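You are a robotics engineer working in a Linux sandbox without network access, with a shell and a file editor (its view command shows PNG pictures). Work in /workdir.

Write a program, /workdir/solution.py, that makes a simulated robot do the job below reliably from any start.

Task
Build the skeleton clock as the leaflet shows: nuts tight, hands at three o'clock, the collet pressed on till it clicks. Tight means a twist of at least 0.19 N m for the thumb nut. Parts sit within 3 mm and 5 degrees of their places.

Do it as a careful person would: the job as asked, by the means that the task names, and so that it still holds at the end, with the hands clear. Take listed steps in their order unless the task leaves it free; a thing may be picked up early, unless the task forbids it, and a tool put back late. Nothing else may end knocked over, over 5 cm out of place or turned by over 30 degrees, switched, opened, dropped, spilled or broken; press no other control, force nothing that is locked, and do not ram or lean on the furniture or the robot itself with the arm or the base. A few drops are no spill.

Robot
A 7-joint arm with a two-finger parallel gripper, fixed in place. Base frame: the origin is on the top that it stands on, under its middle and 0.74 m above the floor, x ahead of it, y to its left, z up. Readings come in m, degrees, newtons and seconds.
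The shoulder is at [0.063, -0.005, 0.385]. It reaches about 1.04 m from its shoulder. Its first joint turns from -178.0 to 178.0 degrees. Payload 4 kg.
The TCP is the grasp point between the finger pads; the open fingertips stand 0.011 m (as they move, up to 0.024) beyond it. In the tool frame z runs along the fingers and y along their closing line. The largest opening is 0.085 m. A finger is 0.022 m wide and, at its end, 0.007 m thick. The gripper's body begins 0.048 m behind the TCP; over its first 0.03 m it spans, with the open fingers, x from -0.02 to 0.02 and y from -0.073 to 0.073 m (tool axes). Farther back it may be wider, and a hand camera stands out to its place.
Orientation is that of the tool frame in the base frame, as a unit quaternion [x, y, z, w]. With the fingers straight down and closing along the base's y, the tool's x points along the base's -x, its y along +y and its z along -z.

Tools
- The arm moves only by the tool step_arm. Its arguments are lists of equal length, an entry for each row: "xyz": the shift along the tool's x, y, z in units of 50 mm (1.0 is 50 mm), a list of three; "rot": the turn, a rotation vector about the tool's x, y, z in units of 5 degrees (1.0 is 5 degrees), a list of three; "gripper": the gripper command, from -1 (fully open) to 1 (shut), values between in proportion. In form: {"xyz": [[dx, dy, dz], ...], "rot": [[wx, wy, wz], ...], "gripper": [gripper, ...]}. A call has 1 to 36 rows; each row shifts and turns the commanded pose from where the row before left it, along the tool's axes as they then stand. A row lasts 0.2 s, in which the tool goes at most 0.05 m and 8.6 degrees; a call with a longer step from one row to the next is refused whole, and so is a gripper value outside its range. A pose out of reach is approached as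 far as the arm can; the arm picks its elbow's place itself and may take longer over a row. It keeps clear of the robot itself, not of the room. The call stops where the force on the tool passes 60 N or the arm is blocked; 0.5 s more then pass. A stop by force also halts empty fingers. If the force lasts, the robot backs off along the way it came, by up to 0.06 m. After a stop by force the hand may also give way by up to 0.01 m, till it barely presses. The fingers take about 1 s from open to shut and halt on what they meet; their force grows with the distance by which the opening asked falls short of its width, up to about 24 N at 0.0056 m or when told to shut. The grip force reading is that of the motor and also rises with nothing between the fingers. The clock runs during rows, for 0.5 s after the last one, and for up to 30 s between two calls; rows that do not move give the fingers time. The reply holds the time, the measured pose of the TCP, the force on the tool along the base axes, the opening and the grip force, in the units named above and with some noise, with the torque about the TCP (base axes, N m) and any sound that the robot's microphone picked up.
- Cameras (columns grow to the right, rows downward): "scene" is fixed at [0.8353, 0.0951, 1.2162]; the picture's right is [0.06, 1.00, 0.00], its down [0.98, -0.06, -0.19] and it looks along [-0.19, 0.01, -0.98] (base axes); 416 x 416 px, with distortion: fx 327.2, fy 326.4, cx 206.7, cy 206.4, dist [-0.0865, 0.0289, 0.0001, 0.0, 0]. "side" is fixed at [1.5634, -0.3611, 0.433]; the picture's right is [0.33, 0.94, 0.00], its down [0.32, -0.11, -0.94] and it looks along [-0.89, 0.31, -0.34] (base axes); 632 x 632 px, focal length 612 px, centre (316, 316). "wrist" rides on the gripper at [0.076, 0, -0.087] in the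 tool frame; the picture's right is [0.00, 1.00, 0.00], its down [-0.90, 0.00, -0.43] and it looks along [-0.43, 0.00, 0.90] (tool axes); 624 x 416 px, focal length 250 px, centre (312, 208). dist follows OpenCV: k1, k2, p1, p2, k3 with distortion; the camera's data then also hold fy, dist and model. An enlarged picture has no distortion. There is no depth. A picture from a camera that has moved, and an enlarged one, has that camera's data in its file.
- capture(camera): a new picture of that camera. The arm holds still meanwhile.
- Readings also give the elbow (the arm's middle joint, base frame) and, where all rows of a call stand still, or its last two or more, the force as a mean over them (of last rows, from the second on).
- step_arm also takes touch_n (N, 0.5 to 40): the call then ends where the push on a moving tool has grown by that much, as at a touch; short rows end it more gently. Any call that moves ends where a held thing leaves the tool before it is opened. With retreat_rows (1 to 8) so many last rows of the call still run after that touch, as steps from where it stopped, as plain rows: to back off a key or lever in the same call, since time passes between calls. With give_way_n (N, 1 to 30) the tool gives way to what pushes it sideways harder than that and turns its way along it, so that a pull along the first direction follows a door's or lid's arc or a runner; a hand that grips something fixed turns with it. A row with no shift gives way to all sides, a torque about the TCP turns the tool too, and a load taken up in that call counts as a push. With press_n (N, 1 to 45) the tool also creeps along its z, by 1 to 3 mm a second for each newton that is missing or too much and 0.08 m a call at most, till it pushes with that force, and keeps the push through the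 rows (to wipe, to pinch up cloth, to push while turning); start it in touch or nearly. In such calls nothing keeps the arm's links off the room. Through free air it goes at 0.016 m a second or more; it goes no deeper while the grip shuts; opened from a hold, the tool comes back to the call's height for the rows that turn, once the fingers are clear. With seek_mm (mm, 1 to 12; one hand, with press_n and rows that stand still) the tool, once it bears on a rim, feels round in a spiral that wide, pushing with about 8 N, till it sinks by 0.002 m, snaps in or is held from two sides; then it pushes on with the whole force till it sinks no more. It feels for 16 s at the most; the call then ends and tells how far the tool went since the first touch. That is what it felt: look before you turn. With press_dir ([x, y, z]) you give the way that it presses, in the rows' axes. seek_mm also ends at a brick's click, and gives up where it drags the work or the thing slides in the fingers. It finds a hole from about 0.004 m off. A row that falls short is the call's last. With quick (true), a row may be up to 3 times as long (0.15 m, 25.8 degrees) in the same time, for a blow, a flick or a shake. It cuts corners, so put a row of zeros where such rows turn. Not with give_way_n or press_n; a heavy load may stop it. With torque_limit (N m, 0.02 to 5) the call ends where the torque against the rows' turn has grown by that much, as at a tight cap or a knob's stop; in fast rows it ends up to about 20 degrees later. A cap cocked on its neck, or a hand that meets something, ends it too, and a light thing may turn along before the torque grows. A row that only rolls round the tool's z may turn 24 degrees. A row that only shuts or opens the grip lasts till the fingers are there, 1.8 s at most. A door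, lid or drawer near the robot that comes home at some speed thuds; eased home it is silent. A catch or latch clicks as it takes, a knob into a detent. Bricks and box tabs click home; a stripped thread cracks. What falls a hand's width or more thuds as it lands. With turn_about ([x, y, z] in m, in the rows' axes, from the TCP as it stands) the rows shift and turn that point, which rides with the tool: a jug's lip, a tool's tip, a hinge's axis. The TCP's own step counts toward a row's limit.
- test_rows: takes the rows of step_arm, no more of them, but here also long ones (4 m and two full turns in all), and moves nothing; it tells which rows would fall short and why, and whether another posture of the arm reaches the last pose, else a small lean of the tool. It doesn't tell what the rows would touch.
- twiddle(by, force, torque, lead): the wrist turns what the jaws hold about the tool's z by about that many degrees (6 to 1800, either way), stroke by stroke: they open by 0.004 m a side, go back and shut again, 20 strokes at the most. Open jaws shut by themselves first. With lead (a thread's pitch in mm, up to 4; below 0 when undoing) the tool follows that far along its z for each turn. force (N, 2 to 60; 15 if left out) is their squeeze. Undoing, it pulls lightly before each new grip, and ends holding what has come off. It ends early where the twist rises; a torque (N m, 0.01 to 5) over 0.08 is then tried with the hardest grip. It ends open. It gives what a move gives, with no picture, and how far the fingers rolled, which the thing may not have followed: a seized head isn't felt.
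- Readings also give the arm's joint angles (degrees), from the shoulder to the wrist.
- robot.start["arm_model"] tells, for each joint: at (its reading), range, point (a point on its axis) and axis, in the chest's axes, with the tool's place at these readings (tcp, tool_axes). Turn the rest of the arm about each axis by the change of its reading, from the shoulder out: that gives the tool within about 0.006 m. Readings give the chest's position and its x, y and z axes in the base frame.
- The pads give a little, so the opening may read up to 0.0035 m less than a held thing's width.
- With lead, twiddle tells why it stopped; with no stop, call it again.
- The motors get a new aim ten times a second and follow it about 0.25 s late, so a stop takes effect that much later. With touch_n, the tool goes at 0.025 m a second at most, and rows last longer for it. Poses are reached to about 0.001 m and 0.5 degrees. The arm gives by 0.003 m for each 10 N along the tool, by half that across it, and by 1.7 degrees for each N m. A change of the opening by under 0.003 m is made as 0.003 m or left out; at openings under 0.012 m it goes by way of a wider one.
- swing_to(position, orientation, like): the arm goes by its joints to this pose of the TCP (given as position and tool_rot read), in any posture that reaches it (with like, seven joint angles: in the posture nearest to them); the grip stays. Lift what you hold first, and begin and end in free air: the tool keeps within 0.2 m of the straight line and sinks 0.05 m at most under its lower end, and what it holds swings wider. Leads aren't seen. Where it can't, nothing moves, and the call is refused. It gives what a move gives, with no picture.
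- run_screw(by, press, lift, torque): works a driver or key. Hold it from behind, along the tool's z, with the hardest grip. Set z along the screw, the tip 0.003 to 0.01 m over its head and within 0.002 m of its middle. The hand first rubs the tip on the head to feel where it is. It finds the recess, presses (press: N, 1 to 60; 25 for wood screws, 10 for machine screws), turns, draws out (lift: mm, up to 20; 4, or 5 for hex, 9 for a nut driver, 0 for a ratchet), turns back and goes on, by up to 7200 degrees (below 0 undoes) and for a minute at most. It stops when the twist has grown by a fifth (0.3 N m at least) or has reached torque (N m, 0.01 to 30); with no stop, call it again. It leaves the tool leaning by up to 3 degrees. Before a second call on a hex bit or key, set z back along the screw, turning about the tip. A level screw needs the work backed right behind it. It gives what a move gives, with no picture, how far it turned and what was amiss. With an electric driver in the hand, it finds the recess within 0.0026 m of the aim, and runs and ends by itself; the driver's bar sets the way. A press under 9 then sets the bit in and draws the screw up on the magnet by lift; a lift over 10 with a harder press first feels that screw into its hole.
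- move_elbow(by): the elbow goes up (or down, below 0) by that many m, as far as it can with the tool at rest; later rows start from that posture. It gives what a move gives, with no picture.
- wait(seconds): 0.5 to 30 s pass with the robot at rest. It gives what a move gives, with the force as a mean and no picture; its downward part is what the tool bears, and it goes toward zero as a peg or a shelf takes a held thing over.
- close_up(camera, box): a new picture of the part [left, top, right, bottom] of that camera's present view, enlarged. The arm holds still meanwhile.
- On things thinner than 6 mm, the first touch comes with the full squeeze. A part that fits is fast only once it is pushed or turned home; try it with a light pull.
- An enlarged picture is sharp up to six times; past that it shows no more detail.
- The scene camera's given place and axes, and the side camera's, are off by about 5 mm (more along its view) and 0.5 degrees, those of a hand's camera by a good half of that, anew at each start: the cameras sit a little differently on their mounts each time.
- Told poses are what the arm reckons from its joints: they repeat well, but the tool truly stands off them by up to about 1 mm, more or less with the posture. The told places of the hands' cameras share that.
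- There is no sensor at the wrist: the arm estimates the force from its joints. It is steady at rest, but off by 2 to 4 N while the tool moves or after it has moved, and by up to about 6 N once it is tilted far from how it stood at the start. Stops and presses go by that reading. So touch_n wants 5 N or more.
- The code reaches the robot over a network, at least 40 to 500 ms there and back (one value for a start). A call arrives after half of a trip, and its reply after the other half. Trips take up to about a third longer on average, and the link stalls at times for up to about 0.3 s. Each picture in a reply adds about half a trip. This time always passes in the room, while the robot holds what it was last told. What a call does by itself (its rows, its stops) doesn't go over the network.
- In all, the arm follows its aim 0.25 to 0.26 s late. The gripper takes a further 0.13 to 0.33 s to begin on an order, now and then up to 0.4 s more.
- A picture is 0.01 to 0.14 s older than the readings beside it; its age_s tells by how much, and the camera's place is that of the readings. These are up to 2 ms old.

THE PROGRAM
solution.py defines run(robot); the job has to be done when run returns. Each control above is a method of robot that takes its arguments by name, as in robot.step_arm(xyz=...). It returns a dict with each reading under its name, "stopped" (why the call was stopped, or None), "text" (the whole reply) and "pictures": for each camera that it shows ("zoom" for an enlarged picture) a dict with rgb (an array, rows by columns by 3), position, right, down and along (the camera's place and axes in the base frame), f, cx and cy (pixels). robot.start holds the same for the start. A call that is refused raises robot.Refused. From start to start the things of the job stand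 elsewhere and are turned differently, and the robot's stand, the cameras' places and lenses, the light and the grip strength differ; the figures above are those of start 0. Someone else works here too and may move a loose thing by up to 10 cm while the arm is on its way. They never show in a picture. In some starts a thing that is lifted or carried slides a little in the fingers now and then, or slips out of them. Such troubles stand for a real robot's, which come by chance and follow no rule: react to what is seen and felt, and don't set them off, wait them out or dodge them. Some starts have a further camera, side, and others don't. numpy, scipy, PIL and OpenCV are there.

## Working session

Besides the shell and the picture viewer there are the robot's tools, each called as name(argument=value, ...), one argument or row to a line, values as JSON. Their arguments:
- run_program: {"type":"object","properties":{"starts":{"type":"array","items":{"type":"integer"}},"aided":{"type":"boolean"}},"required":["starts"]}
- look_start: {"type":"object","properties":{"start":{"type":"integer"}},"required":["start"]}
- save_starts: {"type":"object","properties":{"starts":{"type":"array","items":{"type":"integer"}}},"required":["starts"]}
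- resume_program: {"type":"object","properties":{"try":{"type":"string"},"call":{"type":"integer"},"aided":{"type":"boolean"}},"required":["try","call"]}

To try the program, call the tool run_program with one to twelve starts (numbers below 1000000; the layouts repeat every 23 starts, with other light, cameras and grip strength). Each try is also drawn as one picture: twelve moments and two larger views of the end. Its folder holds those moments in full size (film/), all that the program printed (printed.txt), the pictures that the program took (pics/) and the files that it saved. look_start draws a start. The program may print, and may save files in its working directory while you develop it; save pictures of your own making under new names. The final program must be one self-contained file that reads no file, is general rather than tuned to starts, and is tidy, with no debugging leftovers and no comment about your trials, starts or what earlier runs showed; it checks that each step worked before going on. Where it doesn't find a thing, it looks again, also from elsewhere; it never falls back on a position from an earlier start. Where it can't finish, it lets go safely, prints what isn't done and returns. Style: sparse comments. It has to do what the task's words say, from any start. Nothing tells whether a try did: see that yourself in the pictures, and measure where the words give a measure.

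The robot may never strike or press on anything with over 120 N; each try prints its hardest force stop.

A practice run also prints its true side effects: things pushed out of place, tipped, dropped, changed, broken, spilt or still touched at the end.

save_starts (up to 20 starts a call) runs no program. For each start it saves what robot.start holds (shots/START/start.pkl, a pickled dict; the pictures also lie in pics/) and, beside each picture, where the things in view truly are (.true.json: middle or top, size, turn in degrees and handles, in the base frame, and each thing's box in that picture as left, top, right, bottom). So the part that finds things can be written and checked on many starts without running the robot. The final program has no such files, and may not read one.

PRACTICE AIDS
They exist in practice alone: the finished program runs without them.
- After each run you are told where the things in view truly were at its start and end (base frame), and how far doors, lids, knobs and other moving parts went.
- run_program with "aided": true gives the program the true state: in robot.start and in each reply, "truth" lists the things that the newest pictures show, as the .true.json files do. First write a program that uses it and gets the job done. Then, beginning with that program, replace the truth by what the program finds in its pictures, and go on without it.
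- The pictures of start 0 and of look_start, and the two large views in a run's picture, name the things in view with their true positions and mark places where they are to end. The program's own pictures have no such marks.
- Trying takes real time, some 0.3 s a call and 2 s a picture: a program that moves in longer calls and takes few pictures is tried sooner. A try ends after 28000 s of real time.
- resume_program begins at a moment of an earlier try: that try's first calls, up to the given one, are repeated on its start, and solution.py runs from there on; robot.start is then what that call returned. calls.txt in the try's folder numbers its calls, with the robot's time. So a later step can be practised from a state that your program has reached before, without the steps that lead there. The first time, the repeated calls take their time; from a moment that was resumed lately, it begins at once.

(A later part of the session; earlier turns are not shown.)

```bash
cd /workdir; cat src/c_arm.py
```

```text
# ---------------------------------------------------------------- the arm

SHOULDER, UPPER_ARM, FOREARM, HAND = np.array([60.0, 0, 385]), 421.0, 314.0, 310.0
FOLDED, STRETCHED = 254.0, 723.0
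MOUNT = frame(np.array([[0, 1, 0], [-0.9028, 0, -0.43], [-0.43, 0, 0.9028]]).T, (76.2, 0, -86.5))
OPEN, PAD = 85.0, 11.0


class Setback(Exception):
    """A step did not work out; the job takes it up again."""


class Gone(Setback):
    """A thing is not where it was thought to be."""


class Missing(Exception):
    """A part is nowhere to be seen."""


def tool_at(point, heading, tilt, roll=0.0):
    """The camera's side faces heading; the fingers lean that way by tilt and across it by roll."""
    return at(*point) @ rz(heading) @ rx(180 + roll) @ ry(tilt)


def azimuth(point):
    return bearing(point[:2] - SHOULDER[:2])


def polar(T):
    """A tool pose as azimuth, radius, height, heading from the azimuth, tilt and roll."""
    tilt, roll = np.degrees([np.arctan2(T[2, 0], -T[2, 2]), np.arcsin(np.clip(-T[2, 1], -1, 1))])
    heading = wrap(bearing(T[:2, 1]) + 90 - azimuth(T[:, 3]))
    return np.array([azimuth(T[:, 3]), flat(T[:3, 3] - SHOULDER), T[2, 3], heading, tilt, roll])


def from_polar(turn, radius, height, heading=0.0, tilt=0.0, roll=0.0):
    return tool_at(carry(at(*SHOULDER[:2]) @ rz(turn), (radius, 0, height)), turn + heading, tilt, roll)


def wrist_of(T):
    return T[:3, 3] - HAND * T[:3, 2] - SHOULDER


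def within_reach(T):
    """The pose, lowered or pushed outward as far as the arm's span demands."""
    wrist = wrist_of(T)
    sink = min(0, np.sqrt(max((STRETCHED - 0.1) ** 2 - flat(wrist) ** 2, 0)) - wrist[2])
    push = max(0, np.sqrt(max((FOLDED + 0.1) ** 2 - wrist[2] ** 2, 0)) / flat(wrist) - 1)
    return at(*push * wrist[:2], sink) @ T


def elbow_of(wrist):
    span = norm(wrist)
    rise = np.arccos(np.clip((UPPER_ARM ** 2 + span ** 2 - FOREARM ** 2) / (2 * UPPER_ARM * span), -1, 1))
    slope = np.arcsin(wrist[2] / span) + rise
    return UPPER_ARM * np.r_[np.cos(slope) * wrist[:2] / flat(wrist), np.sin(slope)]


def reachable(T):
    wrist = wrist_of(T)
    if not FOLDED < norm(wrist) < STRETCHED or abs(bearing(wrist)) > 85 or abs(polar(T)[3]) > 155:
        return False
    return (wrist - elbow_of(wrist)) @ T[:3, 2] > FOREARM * np.cos(np.radians(108))


def sidelong(T):
    """How far the fingers lean out of the arm's plane."""
    x, y, _ = wrist_of(T)
    return np.degrees(np.arcsin(np.clip((x * T[1, 2] - y * T[0, 2]) / np.hypot(x, y), -1, 1)))


def forearm_sweep(T):
    """Points where the forearm may be; the elbow swings aside when the fingers lean sidelong."""
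    wrist = wrist_of(T)
    forearm = np.linspace(wrist, elbow_of(wrist), 8)
    return SHOULDER + np.concatenate([carry(rotor(k * sidelong(T) * wrist / norm(wrist)), forearm) for k in (0, 0.7, 1.4)])


def fingertip(width):
    """How far the fingertips stand beyond the TCP."""
    return 11 + np.sqrt(57.15 ** 2 - (width / 2 - 5.35) ** 2) - 43.4


def hand_boxes(narrow, wide):
    """The room that the hand takes at openings from narrow to wide: corners in (x, |y|, z)."""
    a, b, tip = narrow / 2, wide / 2, fingertip(narrow)
    links = np.linspace((b + 32, tip - 37), (max(b + 32, 68), tip - 78), 4)
    return np.array([
        [(-PAD, a, tip - 38), (PAD, b + 8, tip)],
        [(-PAD, a, tip - 38), (PAD, b + 14, tip - 11)],
        [(-20, a, -63), (20, b + 14, tip - 37)],
        *[[(-14, a, -98), (14, y, z)] for y, z in links],
        [(-38, 0, -140), (38, 43, -63)],
        [(-64, 0, -125), (98, 20, -72)],
        [(0, 0, -172), (80, 48, -138)],
        [(-48, 0, -360), (48, 48, -140)]])


@lru_cache(maxsize=None)
def finger_shape(width):
    s = Shape(1.0, None)
    for (x0, y0, z0), (x1, y1, z1) in hand_boxes(width, width)[:-3]:
        for a, b in ((y0, y1), (-y1, -y0)):
            s.block(np.array([(x0, a), (x1, a), (x1, b), (x0, b)]), z0, z1)
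    return s


def gaps(boxes, points):
    """The distance of each point, given in the tool's frame, from the nearest box."""
    q = np.c_[points[:, 0], np.abs(points[:, 1]), points[:, 2]][:, None]
    return norm(np.maximum(np.maximum(boxes[:, 0] - q, q - boxes[:, 1]), 0), axis=2).min(1)


def lowest(boxes, T):
    up = T[2, :3]
    return T[2, 3] + (np.minimum(boxes[:, 0] * up, boxes[:, 1] * up)[:, ::2].sum(1) - abs(up[1]) * boxes[:, 1, 1]).min()


class Arm:
    """The robot, in the frame that its hand camera measures in."""

    def __init__(self, robot):
        self.robot, self.skews, self.seating, self.opening = robot, [], np.eye(4), OPEN
        self.note(robot.start)

    def note(self, reply):
        self.reply = reply
        skew = np.median(self.skews[-9:], axis=0) if self.skews else 0
        self.T = frame(Rotation.from_quat(reply['tool_rot']).as_matrix(), 1000 * np.array(reply['position']) + skew)
        self.aim, self.width, self.push = self.T, 1000 * reply['grip_width'], reply['ft_force'][2]
        return reply

    def rows(self, poses, step=45.0, turn=8.0, rest=0):
        shifts, turns, T = [], [], self.aim
        for goal in poses:
            shift, spin = goal[:3, 3] - T[:3, 3], rotvec(inv(T) @ goal)
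            n = int(max(norm(shift) / step, norm(spin) / turn)) + 1
            for _ in range(n):
                shifts.append((shift @ T[:3, :3] / n / 50).tolist())
                turns.append((spin / n / 5).tolist())
                T = at(*shift / n) @ T @ rotor(spin / n)
        return shifts + [[0.0] * 3] * rest, turns + [[0.0] * 3] * rest

    def move(self, *poses, step=45.0, turn=8.0, rest=0, **guard):
        """Goes through the poses in straight lines; gives the reason if it was stopped."""
        shifts, turns = self.rows(poses, step, turn, rest)
        for i in range(0, len(shifts), 36):
            grip = [1 - 2 * self.opening / OPEN] * len(shifts[i:i + 36])
            self.note(self.robot.step_arm(xyz=shifts[i:i + 36], rot=turns[i:i + 36], gripper=grip, **guard))
            if self.reply['stopped']:
                return self.reply['stopped']
        if max(self.miss(poses[-1])) < 2.5:
            self.aim = midway(self.T, poses[-1])

    def shift(self, x=0.0, y=0.0, z=0.0, **how):
        return self.move(at(x, y, z) @ self.aim, **how)

    def miss(self, goal):
        return norm(goal[:3, 3] - self.T[:3, 3]), norm(rotvec(inv(self.T) @ goal))

    def settle(self, goal, within=0.5):
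        for _ in range(3):
            distance, angle = self.miss(goal)
            if distance < within and angle < 0.35:
                break
            self.move(goal, step=15, rest=2)

    def lower(self, depth, step=4.0):
        """Goes down till it bears on something; tells whether it does."""
        goal, idle = self.aim[2, 3] - depth, self.push
        for _ in range(4):
            height = self.T[2, 3]
            if not self.shift(z=goal - self.aim[2, 3], step=step, rest=2, touch_n=8):
                break
            if self.push > idle + 4 or self.T[2, 3] > height - 0.7:
                return True
        return self.push > idle + 2.5

    def back_off(self):
        """Goes up and toward the middle of the arm's span."""
        wrist = wrist_of(self.T)
        self.move(at(*np.clip((450 - norm(wrist)) / 2, -40, 80) * wrist[:2] / flat(wrist), 45) @ self.T, step=20)

    def straighten(self):
        """Raises the elbow where it has drifted aside."""
        if abs(self.reply['joint angles'][2]) > 30:
            self.note(self.robot.move_elbow(by=0.2))

    @property
    def flipped(self):
        return abs(self.reply['joint angles'][4]) > 100

    def unwind(self, T):
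        """Takes up the arm's usual posture at a pose in free air."""
        self.note(self.robot.move_elbow(by=0.2))
        if max(self.miss(T)) > 5 or np.abs(self.reply['joint angles'])[[2, 4, 6]].max() > 45:
            usual = [float(azimuth(T[:, 3])), 35, 0, 60, 0, 85, 0]
            self.note(self.robot.swing_to(position=(T[:3, 3] / 1000).tolist(), like=usual,
                                          orientation=Rotation.from_matrix(T[:3, :3]).as_quat().tolist()))

    def seek(self):
        """Feels round for a pin's way into the held thing."""
        self.shift(rest=3, press_n=8, seek_mm=4, press_dir=(-self.T[2, :3]).tolist())

    def press(self, force):
        """Pushes along the fingers; tells whether something clicked."""
        self.shift(rest=8, press_n=force)
        return any(sound in str(self.reply.get('heard')) for sound in ('click', 'snap'))

    def twiddle(self, angle, torque):
        """Screws a nut on; gives the twist that stopped it, or 0."""
        self.note(self.robot.twiddle(by=angle, force=15, torque=torque, lead=1.0))
        self.opening = self.width
        reason = self.reply['stopped'] or ''
        felt = re.search(r'about (\d+\.?\d*) N m', reason)
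        return float(felt[1]) if felt else torque * ('torque asked' in reason)

    def grip(self, opening):
        self.opening = opening
        self.shift()

    def look(self, point=None, half=None):
        """A picture from the hand, enlarged to show about half mm around point."""
        box = np.array([0, 0, 624, 416])
        if point is not None:
            view = Picture(np.zeros((1, 1, 3)), 250, (312, 208), self.T @ MOUNT)
            size = np.clip(half * view.f / max(view.depth(point), 30), 42, 208) * np.array([1.5, 1])
            middle = np.clip(view.project(point), size, box[2:] - size)
            box = np.round(np.r_[middle - size, middle + size])
        picture = Picture.taken(self.robot.close_up(camera='wrist', box=[int(v) for v in box])['pictures']['zoom'])
        self.T = picture.T @ inv(MOUNT)
        self.skews.append(self.T[:3, 3] - 1000 * np.array(self.reply['position']))
        picture.T = picture.T @ self.seating
        picture.blockers = [(finger_shape(round(self.width)), self.T)]
        return picture

    def overview(self):
        tiles = []
        for u, v in 136 * np.indices((3, 3)).reshape(2, -1).T:
            reply = self.robot.close_up(camera='scene', box=[int(u), int(v), int(u) + 144, int(v) + 144])
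            tiles.append(Picture.taken(reply['pictures']['zoom']))
        return stitched(tiles)
```

```bash
cd /workdir; cat src/d_plan.py
```

```text
# ---------------------------------------------------------------- planning

# A place to pinch: its middle, its width, how far the fingers may pass it (0 in a mere grab), its faces' normal if flat.
Hold = namedtuple('Hold', 'point width depth normal', defaults=[None])
# A way to be rid of a held thing: its goals for a grasp, and the costs of the steps that follow, at least and by goal.
Way = namedtuple('Way', 'goals most_tilt detour sequel', defaults=[78, 0, lambda goal: 0])
HUB, FOOT = Hold((0, 0, 40), 12, 10), Hold((0, 0, 6), 12, 7)
BOSS = [Hold((0, 0, 6.3), 14, 4.5), Hold((0, 0, 8.3), 14, 3), Hold((0, 0, 3), 14, 3), Hold((0, 0, 5), 10, 4.5, UP)]
HOLDS = {
    'pillar': [Hold((0, 0, 36), 15.8, 14), Hold((0, 0, 42), 15.8, 7), Hold((0, 0, 24), 48, 6, UP)],
    'nut': [Hold((0, 0, 7), 24.8, 4.5), Hold((0, 0, 4.5), 24.8, 4.5), Hold((0, 0, 5.9), 11.7, 7, UP)],
    'collet': [Hold((0, 0, 6.6), 13.8, 4.5), Hold((0, 0, 4), 13.8, 4.5), Hold((0, 0, 6.6), COLLET_TOP, 4.5, UP)],
    'barrel': [HUB, Hold((0, 0, 15.3), 71.4, 7)],
    'copper gear': [HUB, FOOT, Hold((0, 0, 22), 61.4, 7)],
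    'brass gear': [HUB, FOOT, Hold((0, 0, 27), 51.4, 7)],
    'escape gear': [HUB, FOOT, Hold((0, 0, 32), 43, 7)],
    'anchor': [HUB, Hold((0, 0, 44), 12, 4.5), Hold((0, 0, 16), 12, 10)],
    'bell': [Hold((0, 0, 24.5), 14, 3), Hold((0, 0, 4), 51.4, 3)],
    'hour hand': BOSS,
    'minute hand': BOSS,
    'plate': [Hold((0, -22, 2), 12, 4.5, (1, 0, 0)), Hold((*THIRD, 2), 17, 4.5, (0, 1, 0)),
              *[Hold((*spot, 2), 17, 4.5, (1, 0, 0)) for spot in (CENTRE, BARREL, ESCAPE)]],
    'ring': [Hold((0, -22.7, 8.5), 6, 4.5, (1, 0, 0)), *[Hold((x, 0, 8.5), 6, 4.5, (0, 1, 0)) for x in (-23, 23)]],
}
PLAY = 7.0
DEPTHS = [(11, 14), (11, 10), (11, 7), (11, 4.5), (8, 6), (8, 4.5), (11, 3), (6, 4.5), (8, 3), (5, 3), (4, 2), (11, 0.5)]
MOST_TILT = dict.fromkeys(HOLDS, 46) | {'nut': 3, 'plate': 27, 'ring': 27}
OVERHANG = {'plate': 10, 'collet': 7.5, 'nut': 6}  # how far the fingers may reach below a thing that they put down


@lru_cache(maxsize=None)
def bulk(name):
    shape = SHAPES[name]
    _, first = np.unique(np.floor(shape.cloud[:, :3] / (1.6 * shape.pitch)), axis=0, return_index=True)
    return shape.cloud[first, :3]


def stand_points():
    plate = np.mgrid[0:134:7, -128:223:7, 68:101:16].reshape(3, -1).T
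    column = [circle(30) * 55 + (60, 0, z) for z in range(100, 440, 15)]
    foot = [circle(100) * 125 + (0, 0, z) for z in range(0, 68, 10)]
    return np.concatenate([plate, *column, *foot])


class Thing:
    def __init__(self, name, T, doubt=5.0):
        self.name, self.shape, self.T, self.doubt = name, SHAPES[name], T, doubt
        self.fitted, self.moved, self.trouble = False, False, 0

    @property
    def middle(self):
        return carry(self.T, self.shape.middle)

    @property
    def points(self):
        return carry(self.T, bulk(self.name))

    def obstacle(self, snug):
        """Its points, and the margin to keep from them; in a snug place the leaflet's edges may be brushed."""
        if self.name == 'tray':
            return (self.points - 0.5 * UP, 0.0) if snug else (self.points - 2.5 * UP, 2.0)
        if self.name == 'leaflet' and snug:
            return self.middle + 0.96 * (self.points - self.middle), 0.0
        return self.points, 0.0 if snug else self.doubt + 4 * (self.name == 'leaflet')


def clearance(places, thing):
    return flat(places[:, None] - thing.points[::3]).min(1)


class Room:
    """What the hand has to keep clear of: things, points that it has bumped into, and poses that it could not take."""
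    STAND = stand_points()

    def __init__(self, things=(), bumps=(), barred=(), snug=False):
        self.barred, self.snug = barred, snug
        self.parts = [(self.STAND, 4.0)] + [(bump, 1.0) for bump in bumps] + [t.obstacle(snug) for t in things]
        self.balls = np.array([(*p.mean(0), norm(p - p.mean(0), axis=1).max() + margin) for p, margin in self.parts])
        self.tall = [t.points[t.points[:, 2] > 120] for t in things if t.name == 'leaflet']

    def crowding(self, T, boxes, least=0.7, easy=8.0):
        """A cost for nearness to things, infinite where the hand comes nearer than least."""
        back, cost = inv(T), 0.0
        if any(norm(T[:3, 3] - pose[:3, 3]) < 30 and norm(rotvec(back @ pose)) < 13 for pose in self.barred):
            return np.inf
        low, high = boxes[:, 0].min(0), boxes[:, 1].max(0)
        low[1] = -high[1]
        for i in np.nonzero(gaps(boxes, carry(back, self.balls[:, :3])) < self.balls[:, 3] + easy)[0]:
            points, margin = carry(back, self.parts[i][0]), self.parts[i][1]
            points = points[((points > low - easy - margin) & (points < high + easy + margin)).all(1)]
            gap = gaps(boxes, points).min(initial=1e3) - margin
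            if gap < least:
                return np.inf
            cost += max(0, easy - gap) ** 2 / 8
        if wrist_of(T)[2] < -60 and any(cdist(points, forearm_sweep(T)).min() < 55 for points in self.tall):
            return np.inf
        return cost

    def clear(self, T, boxes, least):
        return self.crowding(T, boxes, least, least) < np.inf

    def in_sight(self, eye, point):
        ray = eye - point
        for points, _ in self.parts:
            along = (points - point) @ ray / (ray @ ray)
            if ((norm(points - point - np.outer(along, ray), axis=1) < 14) & (along > 0.25) & (along < 1)).any():
                return False
        return True

    def route(self, start, goal, boxes, wound, laden):
        """Poses from start, with the wrist wound that far, to goal: up, across and down.
        A laden hand keeps as low as is clear, and does not swing out over the table's edge."""
        def pose(place, height):
            return within_reach(from_polar(*place[:2], height, *place[3:]))

        def passable(place, height):
            return lowest(boxes, pose(place, height)) > least and self.clear(pose(place, height), boxes, 10)

        def column(end, height):
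            """Where to go up or down, so as to miss the stand's overhang."""
            for out in (0, 15, 30, 50, 80):
                foot = end + (0, out, 0, 0, 0, 0)
                if all(stand.clear(from_polar(*foot[:2], z, *foot[3:]), boxes, 0.5) for z in np.linspace(end[2], height, 6)):
                    return foot
            return end

        stand, ends = Room(), (polar(start), polar(goal))
        ends[0][3] = wound + wrap(ends[0][3] - wound)
        least = 64 if flat(goal[:, 3] - start[:, 3]) > 160 else 18
        for height in max(start[2, 3], goal[2, 3]) + np.array([0, 20, 45, 75, 110, 150, 200, 260]):
            a, b = (column(end, height) for end in ends)
            change = np.abs(b - a) * (np.radians(max(a[1], b[1])), 1, 0, 5, 5, 5)
            places = np.linspace(a, b, int(max(norm(change[:2]), norm(change[3:])) / 38) + 2)
            if laden:
                chord = np.cos(np.radians(b[0] - a[0]) / 2) / np.cos(np.radians(places[:, 0] - (a[0] + b[0]) / 2))
                places[:, 1] = np.maximum(places[:, 1] * chord, np.minimum(places[:, 1], 400))
            if all(passable(place, height) for place in places[1:-1]):
                if all(self.clear(pose(place, height), boxes, 0.5) for place in (a, b)):
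                    break
        levels = np.arange(height, start[2, 3] if laden else height, -10)
        needs = [min(takewhile(partial(passable, place), levels), default=height) for place in places[1:]]
        across = list(map(pose, places, np.maximum.accumulate([*needs, height])))
        way_out, way_in = ([from_polar(*foot)] if foot[1] > end[1] else [] for foot, end in zip((a, b), ends))
        return way_out + across + way_in + [goal]


def squared(held, hold):
    """The pose in the tool that a thing takes once the fingers have shut on it."""
    axis = held[:3, :3] @ (UP if hold.normal is None else hold.normal)
    point = carry(held, hold.point)
    turn = swing(axis, axis * ((1, 0, 1) if hold.normal is None else (0, 1, 0)))
    return at(point[0], 0, point[2]) @ turn @ at(*-point) @ held


class Grasp:
    """A tool pose at a thing, with the thing's pose in the tool and where it is to go."""

    def __init__(self, thing, hold, tool):
        self.thing, self.hold, self.tool, self.held = thing, hold, tool, inv(tool) @ thing.T
        askew = np.arccos(min(1, ((squared(self.held, hold) * self.held)[:3, :3].sum() - 1) / 2))
        span = hold.width + 2 * hold.depth * np.tan(askew)
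        self.opening = float(np.clip(span + PLAY, 14, OPEN))
        self.boxes = hand_boxes(min(span + 2.2, OPEN), self.opening + 1)
        self.origin, self.tries, self.doubted = thing.T, 0, False
        self.cost, self.goal, self.aside = 0.0, None, False

    def weigh(self, room, extra):
        """Adds up what the grasp costs; tells whether the hand can get there and away."""
        self.cost += extra + awkwardness(self.tool) + room.crowding(self.tool, self.boxes)
        passing = at(z=22) @ self.tool, within_reach(at(z=50) @ self.tool), self.tool @ self.retreat(25)
        return self.cost < np.inf and all(reachable(T) and room.clear(T, self.boxes, 0.7) for T in passing)

    def retreat(self, gap):
        """The way back along the fingers till their tips are that far short of the thing."""
        points = carry(self.held, bulk(self.thing.name))
        return at(z=points[np.abs(points[:, 0]) < 25, 2].min() - gap - fingertip(self.hold.width))


def awkwardness(T):
    heading, tilt, roll = polar(T)[3:]
    crouch = max(0, 400 - norm(wrist_of(T))) * max(0, tilt) / 1500
    return (heading / 50) ** 2 + abs(tilt) / 8 + (sidelong(T) / 15) ** 2 + abs(roll) + crouch


def pinches(thing, hold, floor, heading, tilt, roll):
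    """The grasps from that direction that are clear of the thing's other pieces and of the floor, the deepest first."""
    for across, depth in DEPTHS:
        if depth <= hold.depth and (across == PAD or tilt):
            offset = at((PAD - across) * np.sign(tilt), 0, depth - fingertip(hold.width))
            grasp = Grasp(thing, hold, tool_at(carry(thing.T, hold.point), heading, tilt, roll) @ offset)
            if not (reachable(grasp.tool) and reachable(at(z=22) @ grasp.tool)):
                break
            if lowest(grasp.boxes, grasp.tool) > floor + 1.4:
                if gaps(grasp.boxes, carry(grasp.held, bulk(thing.name))).min() > 0.5:
                    grasp.cost = 0.5 * (PAD - across) + 6 * (1 - depth / hold.depth)
                    grasp.held = squared(grasp.held, hold)
                    yield grasp


def headings(thing, hold, roll):
    """The headings from which the hold can be pinched with that roll."""
    if hold.normal is not None:
        normal = thing.T[:3, :3] @ hold.normal
        return [bearing(normal) + a for a in (-90, 90) if abs(normal[2]) < 0.5 and abs(roll) < 10]
    if 12 < lean(thing.T) < 168:
        axis = thing.T[:3, 2]
        cosine = np.tan(np.radians(roll)) * axis[2] / flat(axis)
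        return [bearing(axis) + 90 + side * np.degrees(np.arccos(cosine)) for side in (1, -1) if abs(cosine) < 1]
    tippable = thing.name == 'pillar' and thing.points[:, 2].min() < 4 and abs(roll) > 10
    return [azimuth(thing.middle) + a for a in range(-150, 151, 15) if tippable or not roll]


def grasps(thing, room, tilt, roll):
    floor = min(thing.points[:, 2].min(), TRAY_TOP + 1) if thing.name == 'plate' else thing.points[:, 2].min()
    for rank, hold in enumerate(HOLDS[thing.name]):
        if rank and lean(thing.T) < 12 and thing.name not in ('plate', 'ring', 'pillar') and not room.snug:
            break
        for heading in headings(thing, hold, roll):
            for grasp in islice(pinches(thing, hold, floor, heading, tilt, roll), None if room.snug else 1):
                if grasp.weigh(room, 3 * rank):
                    yield grasp
                    break


def grabs(thing, room, tilt, roll):
    """Grasps that just shut on a thing however it lies, and leave it to turn between the fingers."""
    points, tip = thing.points, fingertip(0)
    for heading in azimuth(thing.middle) + np.arange(-90, 91, 15):
        for depth, across in product((12, 8, 5, 2, -1, -4), (0, 6, 9.5)):
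            tool = tool_at(points.mean(0), heading, tilt, roll) @ at(across * np.sign(tilt), 0, depth - tip)
            if not (reachable(tool) and reachable(at(z=22) @ tool)):
                break
            x, y, z = carry(inv(tool), points).T
            between, caught = y[(np.abs(x) < PAD + 1) & (z < tip + 1)], ((np.abs(x) < PAD - 1) & (z < tip - 2.5)).mean()
            if caught > 0.02 and np.ptp(between) < 72:
                tool = tool @ at(y=(between.min() + between.max()) / 2)
                back = inv(thing.T) @ tool
                grasp = Grasp(thing, Hold(carry(back, (0, 0, tip - 3)), np.ptp(between), 0, back[:3, 1]), tool)
                grasp.boxes = hand_boxes(0, grasp.opening + 1)
                if lowest(grasp.boxes, tool) > points[:, 2].min() + 1 and grasp.weigh(room, 2 / caught + grasp.opening / 6):
                    yield grasp
                    break


def seats(pose, grasp):
    """The poses that will do for the held thing at its seat."""
    return [pose @ rz(a) for a in range(0, 360, 360 if grasp.thing.shape.period == 360 else 15)]


def rests(spots, slant, grasp):
    """Poses in which the held thing rests on one of the spots, leaning by slant, or else as it lay."""
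    across = grasp.held[1, :3] * (1, 1, 0)
    if slant is None or norm(across) > 0.5:
        T = frame(grasp.origin[:3, :3]) if slant is None else rotor(slant * across / norm(across))
        T = grounded(grasp.thing.shape, rz(-90 - bearing((T @ inv(grasp.held))[:2, 1])) @ T)
        for spot, heading in product(spots, range(-90, 91, 30)):
            yield at(*spot) @ rz(azimuth(spot) + heading) @ T


@lru_cache(maxsize=None)
def rolled(shape, down):
    """The turn that a thing makes when it is let go with that side down."""
    points = shape.cloud[:, :3]
    corners, now = points[ConvexHull(points).vertices] - points.mean(0), np.array(down) / norm(down)
    for _ in range(60):
        lever = np.cross(corners[(corners @ now).argmax()], now)
        now = carry(rotor(2 * lever / (norm(lever) + 1e-9)), now)
    return swing(now, np.array(down))


def settled(shape, T):
    """Where a thing that is let go at T comes to rest, allowing for a little more lean."""
    if lean(T) < 3:
        return T
    middle, floor = carry(T, shape.middle), carry(T, shape.cloud[::3, :3])[:, 2].min()
    T = rotor(6 * np.cross(UP, T[:3, 2]) / flat(T[:3, 2] + 1e-9)) @ T
    return at(*middle[:2], floor) @ grounded(shape, T @ rolled(shape, tuple(np.round(-T[2, :3], 2))))


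def best_goal(grasp, way, room, bound=np.inf):
    """The cost and the pose of the way's handiest goal, if that costs less than bound."""
    def possible(goal):
        floor = carry(goal, bulk(grasp.thing.name))[:, 2].min() - OVERHANG.get(grasp.thing.name, 0)
        return 180 - lean(goal @ back) <= way.most_tilt and lowest(grasp.boxes, goal @ back) > floor + 0.7

    best, back = (bound, None), inv(grasp.held)
    goals = [(awkwardness(goal @ back), goal) for goal in takewhile(possible, way.goals(grasp))]
    for cost, goal in sorted(goals, key=itemgetter(0)):
        tool = goal @ back
        if cost < best[0] and all(map(reachable, (tool, at(z=70) @ tool, tool @ at(z=-45)))):
            cost += room.crowding(tool, grasp.boxes)
            if cost < best[0]:
                best = min(best, (cost + way.sequel(goal), goal), key=itemgetter(0))
    return best


def plan(thing, ways, room, heading=0, rolls=(0, -5, 5, -9, 9, -22, 22, -29, 29), source=grasps):
    """The handiest grasp for any of the ways, for a hand that has that heading now."""
    @lru_cache(maxsize=None)
    def options(tilt, roll):
        found = [grasp for T in poses for grasp in source(Thing(thing.name, T), room, tilt, roll)]
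        for grasp in found:
            grasp.cost += abs(polar(grasp.tool)[3] - heading) / 60
        return sorted(found, key=lambda grasp: grasp.cost)[:None if thing.shape.period == 360 else 4 * len(poses)]

    poses = [thing.T] + [thing.T @ at(z=48) @ rx(180)] * bool(thing.name == 'pillar' and lean(thing.T) > 45)
    slants = product(range(-50, 66, 5), rolls)
    slants = sorted((abs(tilt) / (4 if lean(thing.T) < 12 else 8) + abs(roll), tilt, roll) for tilt, roll in slants)
    least, best = np.inf, None
    for way, (bound, tilt, roll) in product(ways, slants):
        for grasp in options(tilt, roll) if way.detour + bound < least else ():
            cost, goal = best_goal(grasp, way, room, least - way.detour - grasp.cost)
            if goal is not None:
                least, best, grasp.goal, grasp.aside = way.detour + grasp.cost + cost, grasp, goal, way.detour > 0
    if best:
        thing.T, best.thing, best.cost = best.origin, thing, least
    return best


def ways_for(thing, seat, spots, room):
    """To the seat; else to a spot where it stands up; else to one from which it can be stood up next."""
    def stands(goal):
        return 0 if lean(settled(thing.shape, goal)) < 12 else np.inf

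    def rightable(goal):
        T = settled(thing.shape, goal)
        sides = np.r_[T[:3, 2], T[2, :2] * (thing.shape.period == 360)]
        key = tuple(np.round(np.r_[carry(T, thing.shape.middle) / 10, 3 * sides]))
        if key not in known:
            known[key] = plan(Thing(thing.name, T), ways[:6], room, rolls=[0])
        askew = abs(wrap(bearing(T[:2, 2]) - azimuth(T[:, 3]))) / 4 + abs(polar(T)[1] - 450) / 10
        return abs(lean(T) - lean(goal)) / 2 + (0 if known[key] else 50 + lean(T) / 2 + askew)

    known, aside = {}, partial(partial, rests, spots)
    ways = [Way(partial(seats, seat), MOST_TILT[thing.name], 0), Way(aside(0), detour=25)]
    ways += [Way(aside(slant), detour=35 + abs(slant) / 4, sequel=stands) for slant in (40, -40, 22, -22)]
    ways += [Way(aside(side * slant), detour=60 + slant / 4, sequel=rightable)
             for slant in (55, 72, 90, 100) for side in (1, -1) if lean(thing.T) > slant + 20]
    return ways + [Way(aside(None), detour=95, sequel=rightable)]
```

```bash
cd /workdir; cat src/e_bench.py
```

```text
# ---------------------------------------------------------------- finding things

# A step of the leaflet: the part, its seat on the slate, and the top of the pins that it goes over.
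Step = namedtuple('Step', 'name seat top')
STEPS = [
    *[Step('pillar', at(*spot, SLATE_TOP), 79) for spot in STUDS],
    Step('barrel', at(*BARREL, SLATE_TOP), 77),
    Step('copper gear', at(*CENTRE, SLATE_TOP), 108),
    Step('brass gear', at(*THIRD, SLATE_TOP), 71),
    Step('escape gear', at(*ESCAPE, SLATE_TOP), 71),
    Step('anchor', at(*ANCHOR, SLATE_TOP + 1), 71),
    Step('plate', at(z=PLATE_TOP - 4), 108),
    Step('bell', at(*POST, 36), 68),
    *[Step('nut', at(*spot, PLATE_TOP), 79) for spot in STUDS],
    Step('ring', at(z=PLATE_TOP + 0.5), 108),
    Step('hour hand', at(z=78.8) @ rz(-90), 108),
    Step('minute hand', at(z=88.5), 108),
    Step('collet', at(z=98.8), 108),
]
KIT = Counter([step.name for step in STEPS] + ['slate', 'leaflet', 'tray', 'tray'])
LOOKALIKES = [('pillar', 'nut', 'collet'), ('barrel', 'copper gear', 'brass gear'),
              ('anchor', 'hour hand', 'minute hand'), ('escape gear', 'bell'), ('plate',), ('ring',)]
TINTED, SMALL = sum(LOOKALIKES[:3], ()), sum(LOOKALIKES[:4], ())


def lookalikes(name):
    return next(group for group in LOOKALIKES if name in group)


def parallax(point, A, B):
    a, b = A[:3, 3] - point, B[:3, 3] - point
    return np.degrees(np.arctan2(norm(np.cross(a, b)), a @ b))


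class Bench:
    """Keeps track of what lies where, and moves the hand among it."""

    def __init__(self, robot):
        self.arm, self.things, self.mirages, self.hints = Arm(robot), [], [], []
        self.bumps, self.barred = [], []
        self.slate = self.grasp = self.drift = self.spots = None
        self.surveys = 0

    def room(self, without=None, snug=False):
        return Room([t for t in self.things if t is not without], self.bumps, self.barred, snug)

    def surroundings(self):
        return self.room(self.grasp and self.grasp.thing)

    def named(self, name):
        return [t for t in self.things if t.name == name and not t.fitted]

    @property
    def missing(self):
        return list((KIT - Counter(t.name for t in self.things)).elements())

    def support(self, points, inset=0.0):
        """The height of the slate, tray or table under each point."""
        heights = np.zeros(np.shape(points)[:-1])
        for thing, low, high, top in ([(self.slate, (-75, -99), (75, 150), SLATE_TOP)] * bool(self.slate) +
                                      [(tray, -TRAY, TRAY, TRAY_TOP) for tray in self.named('tray')]):
            places = carry(inv(thing.T), points)[..., :2]
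            heights = np.maximum(heights, top * (np.minimum(places - low, high - places).min(-1) > inset))
        return heights

    def solids(self, point):
        """The things around point whose poses are well known, but for the one in the hand."""
        return [t for t in self.things if t.doubt <= 1 and t.name not in ('tray', 'leaflet')
                and norm(t.middle - point) < t.shape.radius + 90 and not (self.grasp and t is self.grasp.thing)]

    def snags(self, points, shift):
        """The share of the points that would run into something on that shift."""
        hits = [t.shape.hides(carry(inv(t.T), points), carry(inv(t.T), points + shift)) for t in self.solids(points.mean(0))]
        return np.any(hits, axis=0).mean()

    def intrudes(self, name, T):
        """Whether such a thing at T would reach into its support or into another thing."""
        thing = Thing(name, T)
        core = thing.points + 1.5 * (thing.middle - thing.points) / norm(thing.middle - thing.points, axis=1)[:, None]
        return (self.support(thing.points, 6) - thing.points[:, 2]).max() > 3.5 or self.snags(core, 0.01 * UP) > 0.12 or any(
            other.fitted and other.name == name and norm(other.middle - thing.middle) < 12 for other in self.things)

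    def floors(self, thing):
        """The heights that the thing may be lying on."""
        heights = {*self.support(thing.points, -4)}
        if min(abs(thing.points[:, 2].min() - height) for height in heights) > 2:
            heights.add(thing.points[:, 2].min())
        if thing.name == 'plate':
            heights = {0, PLATE_REST, thing.points[:, 2].min()}
        elif self.support(thing.middle) == SLATE_TOP and thing.doubt > 4:
            heights |= {SLATE_TOP} | {round(t.T[2, 3] + t.shape.painted[:, 2].max()) for t in self.things
                                      if t.fitted and t.name in ('plate', 'ring')}
        return heights

    def in_front(self, point):
        """Whether that is on the work's side of the leaflet; behind it the room is unknown."""
        return all(carry(inv(leaflet.T), point)[1] < 60 for leaflet in self.named('leaflet'))

    def boxes(self):
        boxes = hand_boxes(0, max(self.arm.width, self.arm.opening))
        if self.grasp:
            points = carry(self.grasp.held, bulk(self.grasp.thing.name))
            points[:, 1] = np.abs(points[:, 1])
            boxes = np.r_[boxes, [[points.min(0) * (1, 0, 1), points.max(0)]]]
        return boxes

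    def check_grip(self):
        if self.grasp and self.arm.width < 2:
            thing, place, self.grasp = self.grasp.thing, self.arm.T[:3, 3], None
            thing.T = at(*place[:2], self.support(place)) @ at(*-thing.shape.middle * (1, 1, 0))
            thing.doubt = max(15.0, thing.shape.radius / 2)
            self.arm.opening = 40
            if flat(place - self.slate.middle) < 160:
                self.slate.doubt = 1.0
            raise Setback(f'the {thing.name} slipped out')

    def head_for(self, goal):
        arm = self.arm
        arm.straighten()
        route = self.surroundings().route(arm.aim, goal, self.boxes(), arm.reply['joint angles'][6], bool(self.grasp))
        stopped = arm.move(*route, step=24 if self.grasp else 40, rest=3)
        self.check_grip()
        return not stopped and max(arm.miss(goal)) < 3.5

    def travel(self, goal):
        if self.arm.flipped or not self.head_for(goal):
            self.arm.back_off()
            aloft = from_polar(np.clip(azimuth(self.arm.T[:, 3]), -50, 50), 540, 380)
            self.head_for(aloft)
            if self.arm.T[2, 3] > 300:
                self.arm.unwind(aloft)
            if not self.head_for(goal):
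                self.barred.append(goal)
                raise Setback('the arm did not get there')

    def look(self, point=None, half=None):
        picture = self.arm.look(point, half)
        picture.blockers += [(t.shape, t.T) for t in self.solids(self.arm.T[:3, 3] if point is None else point)]
        return picture

    def view(self, point, half, distance=100, unlike=None):
        """A picture of what lies around point, from another direction than that of the camera unlike."""
        def cost(T):
            return awkwardness(T) + self.arm.miss(T)[1] / 40 + self.arm.miss(T)[0] / 200 + norm(T[:3, 3] - point) / 15

        self.arm.opening = self.arm.opening if self.grasp else 60
        room, boxes = self.surroundings(), self.boxes()
        poses = [tool_at(point, azimuth(point) + heading, tilt) @ at(-15, side, -distance - more)
                 for heading in range(-90, 91, 30) for tilt in (-15, 0, 15, 30, 45)
                 for side in (-85, 85) for more in (0, 40, 90, 150)]
        for T in sorted(poses, key=cost):
            if unlike is None or parallax(point, T @ MOUNT, unlike) > 28:
                if reachable(T) and lowest(boxes, T) > 40 and room.clear(T, boxes, 10):
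                    if room.in_sight((T @ MOUNT)[:3, 3], point):
                        self.travel(T)
                        return self.look(point, half)
        raise Gone('there is no place to look from')

    # -- from afar

    def gather(self, picture, names, centre, radius, surplus, fallen=False):
        """Looks for those things of the named kinds that are not accounted for."""
        missing = [name for name in self.missing if name in names]
        cells = (busy_cells if fallen else grid_cells)(picture, missing, centre, radius)
        for _, name, T in discover(picture, missing, cells, surplus, fallen):
            thing = Thing(name, T)
            height = self.support(thing.middle) if name in HOLDS else 0
            thing.doubt = 15.0 if height == SLATE_TOP else 5.0
            height = PLATE_REST if name == 'plate' and height == TRAY_TOP else height
            height += thing.middle[2] - thing.points[:, 2].min()
            thing.T = at(*picture.meet(picture.project(thing.middle), height) - thing.middle) @ T
            self.things.append(thing)

    def gather_rest(self, picture, names, centre, radius):
        """Looks for plain steel and for what has fallen over, wherever the hand is not in the way."""
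        from_hand = picture.depth(self.arm.T[:3, 3]) < 200
        for low, high in hand_boxes(0, self.arm.width)[:-3] if from_hand else self.boxes():
            for side in (-1, 1):
                corners = np.array(list(product(*zip(low - 4, high + 4)))) * (1, side, 1)
                picture.claim_hull(carry(self.arm.T, corners))
        self.gather(picture, names, centre, radius, -0.1, fallen=True)

    def survey(self):
        """Takes stock with the fixed camera, the arm drawn back."""
        self.travel(from_polar((np.clip(azimuth(self.arm.T[:, 3]), -40, 40), -55, 55)[self.surveys % 3], 240, 450))
        self.surveys += 1
        picture = self.arm.overview()
        if self.drift is not None:
            picture.T = self.drift @ picture.T
        for thing in list(self.things):
            settled = thing.fitted or thing.name not in KIT or thing is self.slate and thing.doubt < 5
            if not settled and not (self.grasp and thing is self.grasp.thing):
                score, T = search(picture, thing.shape, [thing.T], 25)[0]
                if score < 0.8 * plain(thing.name) or flat(T[:, 3] - thing.T[:, 3]) > 12:
                    self.things.remove(thing)
        self.claim(picture, [t for t in self.things if t.name in ('leaflet', 'slate')])
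        self.gather(picture, ['slate', 'leaflet'], (450, 0), 700, 0.05)
        if self.slate not in self.things:
            self.adopt_slate(picture)
        table, within = table_mask(picture, self.slate.T)
        picture.blank(~within)
        bare, middle = picture.copy(), self.slate.middle
        bare.blank(picture.claimed)
        self.claim(bare, self.named('tray'))
        self.gather(bare, ['tray'], middle, 500, 0)
        parts = [t for t in self.things + self.mirages if t.name in HOLDS]
        self.claim(picture, parts)
        self.gather(picture, ['plate', 'ring'], middle, 650, 0.1)
        for plate in self.named('plate'):
            if self.support(plate.middle) == TRAY_TOP and not self.named('rack'):
                self.things.append(Thing('rack', plate.T @ at(z=-PLATE_REST)))
        self.claim(picture, self.named('rack'))
        self.gather(picture, TINTED, middle, 700, 0.05)
        picture.claim_hull(Room.STAND)
        self.gather_rest(picture, SMALL, middle, 700)
        self.hints = [spot for spot, _ in busy_spots(picture, middle, 700)]
        self.chart(picture, table, within)

    def adopt_slate(self, picture):
        if not self.named('slate'):
            self.things += [self.slate] * bool(self.slate)
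            raise Setback('the slate is not in view')
        found = self.named('slate')[0]
        found.T = register([picture], found.shape, found.T, None)[0]
        if self.slate:
            self.move_clock(found.T @ inv(self.slate.T))
        self.slate = found

    @staticmethod
    def claim(picture, things):
        for thing in things:
            picture.claim(thing.shape, thing.T)

    def chart(self, picture, *masks):
        """Notes places to put things down, each with the radius that is free and the distance from the table's edge."""
        grid = np.array([from_polar(a, r, 0)[:3, 3] for r in range(300, 701, 20) for a in np.arange(-120, 121, 1200 / r)])
        free, inland = (picture.value(cv2.distanceTransform(np.uint8(mask), cv2.DIST_L2, 3), grid) *
                        picture.depth(grid) / picture.f for mask in masks)
        for tray in self.named('tray'):
            inset = (TRAY - np.abs(carry(inv(tray.T), grid)[:, :2])).min(1)
            grid[inset > 0, 2], free[inset > 0] = TRAY_TOP, inset[inset > 0]
        for thing in self.things:
            if thing.name != 'tray':
                free = np.minimum(free, clearance(grid, thing) - 25 * (lean(thing.T) > 7))
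        free = np.minimum(free, flat(grid[:, None] - Room.STAND[::9]).min(1) - 110)
        self.spots = np.c_[grid, free, inland][(free > 12) & [self.in_front(spot) for spot in grid]]

    def free_spots(self, thing):
        spots, free, inland = self.spots[:, :3], self.spots[:, 3], self.spots[:, 4]
        for other in self.things:
            if other is not thing and other.name != 'tray':
                free = np.minimum(free, clearance(spots, other))
        spare, chosen = free - flat(bulk(thing.name) - thing.shape.middle).max(), []
        bother = flat(spots - thing.middle) / 30 + np.abs(flat(spots - SHOULDER) - 460) / 15 + 2 * spots[:, 2]
        for i in np.argsort(bother - np.minimum(spare, 30) - np.minimum(inland / 3, 50)):
            if spare[i] > 8 and len(chosen) < (7 if inland[i] > 120 else 3):
                if all(norm(spots[i] - spot) > 30 + 12 * len(chosen) for spot in chosen):
                    chosen.append(spots[i])
        return chosen

    def scan(self, point, name, radius):
        """Looks for a missing part around point with the hand's camera."""
        point = np.r_[point[:2], 0]
        picture = self.view(point, radius + 35, radius + 60)
        self.claim(picture, [t for t in self.things + self.mirages if t.name not in ('slate', 'tray')])
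        self.gather(picture, {name} & {*TINTED}, point, radius, 0.15)
        self.gather_rest(picture, [name], point, radius)

    def looks(self, name):
        """The ways to look for a missing part, the likeliest first."""
        for mirage in [t for t in self.mirages if t.name == name][-1:]:
            yield partial(self.scan, mirage.middle, name, 130)
        for forget in (False, False, True):
            if forget:
                self.mirages.clear()
            yield self.survey
            for other in [t for t in self.things if t.name in lookalikes(name) and t.doubt > 1.5]:
                yield partial(self.identify, other)
            for spot in sorted(filter(self.in_front, self.hints), key=lambda spot: flat(spot - self.slate.middle)):
                yield partial(self.things.append, Thing(name, at(*spot[:2], self.support(spot)), 10.0))
        for radius, step in ((480, 28), (720, 19), (270, 45)):
            for turn in step * np.array([0, 1, -1, 2, -2]):
                spot = from_polar(azimuth(self.slate.middle) + turn, radius, 0)[:3, 3]
                if self.in_front(spot):
                    yield partial(self.scan, spot, name, 170)

    def find(self, name, seat):
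        """A loose part of that kind, near the seat if there are several, and close pictures of it."""
        looks = self.looks(name)
        for _ in range(50):
            if self.named(name):
                thing = min(self.named(name), key=lambda t: flat(t.middle - seat) * (1 + t.trouble))
                thing.trouble += 1
                try:
                    return thing, self.identify(thing)
                except Setback as setback:
                    if thing.name == name:
                        self.things.remove(thing)
                        self.mirages += [thing] * isinstance(setback, Gone)
            if name in self.missing:
                with suppress(Setback):
                    next(looks, lambda: None)()
        raise Missing(f'no loose {name} is to be found')

    # -- the slate

    @property
    def landmark(self):
        """The piece of the clock that shows best where it stands."""
        return next((t for t in self.things if t.name == 'plate' and t.fitted), self.slate)

    def move_clock(self, shift):
        for thing in self.things:
            if thing.fitted or thing is self.slate:
                thing.T = shift @ thing.T

    def clock_stays(self, picture, T):
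        here, nearby = (search(picture, self.landmark.shape, [T], reach, 0.4)[0][0] for reach in (2, 40))
        return here > 0.4 and nearby < here + 0.15

    def calibrate(self):
        """Measures where the clock stands, and how the camera sits on the hand, from several sides."""
        mark, arm, pictures = self.landmark, self.arm, []
        middle = carry(self.slate.T, (0, 30, 40))
        for heading, tilt, side in ((0, 0, 100), (-65, 0, 0), (0, 14, 0), (65, 0, 0), (0, 0, -100), (0, -12, 0)):
            T = tool_at(middle, azimuth(middle) + heading, tilt) @ at(-35, side, -165)
            while not self.surroundings().clear(T, self.boxes(), 15):
                T = at(z=20) @ T
            if reachable(T):
                self.travel(T)
                pictures.append(self.look(middle, 150))
        mount = freedom((3,) * 3, (0.2,) * 3) if self.drift is None else None
        T, correction = register(pictures, mark.shape, mark.T, mount)
        for picture in pictures:
            picture.T = picture.T @ correction
        if sum(self.clock_stays(picture, T) for picture in pictures) < len(pictures) - 1:
            self.slate.doubt = 5.0
            self.survey()
            raise Setback('the slate has moved')
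        guess = mark.middle
        self.move_clock(T @ inv(mark.T))
        arm.seating, self.slate.doubt = arm.seating @ correction, 0.0
        if self.drift is None:
            self.drift = at(*(mark.middle - guess)[:2])
            self.spots[:, :3] = carry(self.drift, self.spots[:, :3])
            for thing in self.things:
                if thing is not mark:
                    thing.T = self.drift @ thing.T
        return pictures

    # -- from close by

    def refresh(self, picture, thing):
        """Brings the loose things around this one up to date."""
        for other in sorted(self.things, key=lambda t: -t.shape.radius):
            near = norm(other.middle - thing.middle) < other.shape.radius + 70
            if near and other.doubt > 1 and other not in (thing, self.slate):
                coarse = min(1, 2.5 / other.shape.grain)
                T = search(picture, other.shape, [other.T], 12, coarse)[0][1]
                T = fit([picture], other.shape, T, FLAT, other.shape.grain * coarse, 0.5)
                if rate([picture], other.shape, T) > plain(other.name):
                    other.T, other.doubt = T, 1.0

    def identify(self, thing):
        """Settles from close by what the thing is and how it lies; gives the pictures."""
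        def glance(pictures, name, T):
            return credit(pictures[0], name, T) / plain(name)

        def located(options):
            return [(name, triangulate(pictures, SHAPES[name], T)) for name, T in options]

        def best(judge, options):
            return max(((judge(pictures, name, T) + 0.03 * (name == thing.name) - 0.45 * self.intrudes(name, T), name, T)
                        for name, T in options), key=itemgetter(0))

        spots, reach = [(*thing.middle[:2], z) for z in self.floors(thing)], 18 + max(thing.doubt, 4)
        thing.doubt, half = max(thing.doubt, 5.0), max(75, thing.shape.radius + 30)
        pictures = [self.view(thing.middle, half, 100 + thing.shape.radius / 3)]
        self.refresh(pictures[0], thing)
        kinds = [name for name in lookalikes(thing.name) if self.named(name) or name in self.missing]
        options = [(name, upright_near(pictures[0], SHAPES[name], spot, reach)) for name in kinds for spot in spots]
        score, name, T = best(glance, options)
        doubtful = score < 1.3 or name == thing.name and (lean(thing.T) > 7 or thing.moved or thing.trouble > 1 or name == 'collet')
        if doubtful and name in SMALL:
            options += [(kind, T) for kind in {name, thing.name} for spot in spots
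                        for T in fallen_near(pictures[0], SHAPES[kind], spot, reach)]
            score, name, T = best(glance, options)
        if score > 0.8 and (doubtful or lean(T) > 7 or self.support(thing.middle) == SLATE_TOP):
            options = [option for option in options if glance(pictures, *option) > 0.6 * score]
            pictures.append(self.view(carry(T, SHAPES[name].middle), half, unlike=pictures[0].T))
            score, name, T = best(merit, located(options))
            if not SHAPES[name].period:
                score, name, T = best(merit, [(name, T)] + located(product([name], swivelled(pictures, SHAPES[name], T))))
        if score < 1:
            raise Gone(f'the {thing.name} is not where it was')
        thing.T, thing.doubt = T, 1.5
        if name != thing.name:
            self.rename(thing, name)
            raise Setback(f'that is the {name}')
        return pictures

    def rename(self, thing, name):
        """Gives the thing its true name; another that bore it wrongly takes the old one."""
        self.things = [t for t in self.things if t not in self.named(name) or flat(t.middle - thing.middle) > 12]
        doubtful = [other for other in self.named(name) if other.doubt > 1.5]
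        if sum(other.name == name for other in self.things) >= KIT[name] and doubtful:
            self.things.remove(doubtful[-1])
            self.things.append(Thing(thing.name, doubtful[-1].T))
        thing.name, thing.shape = name, SHAPES[name]
```

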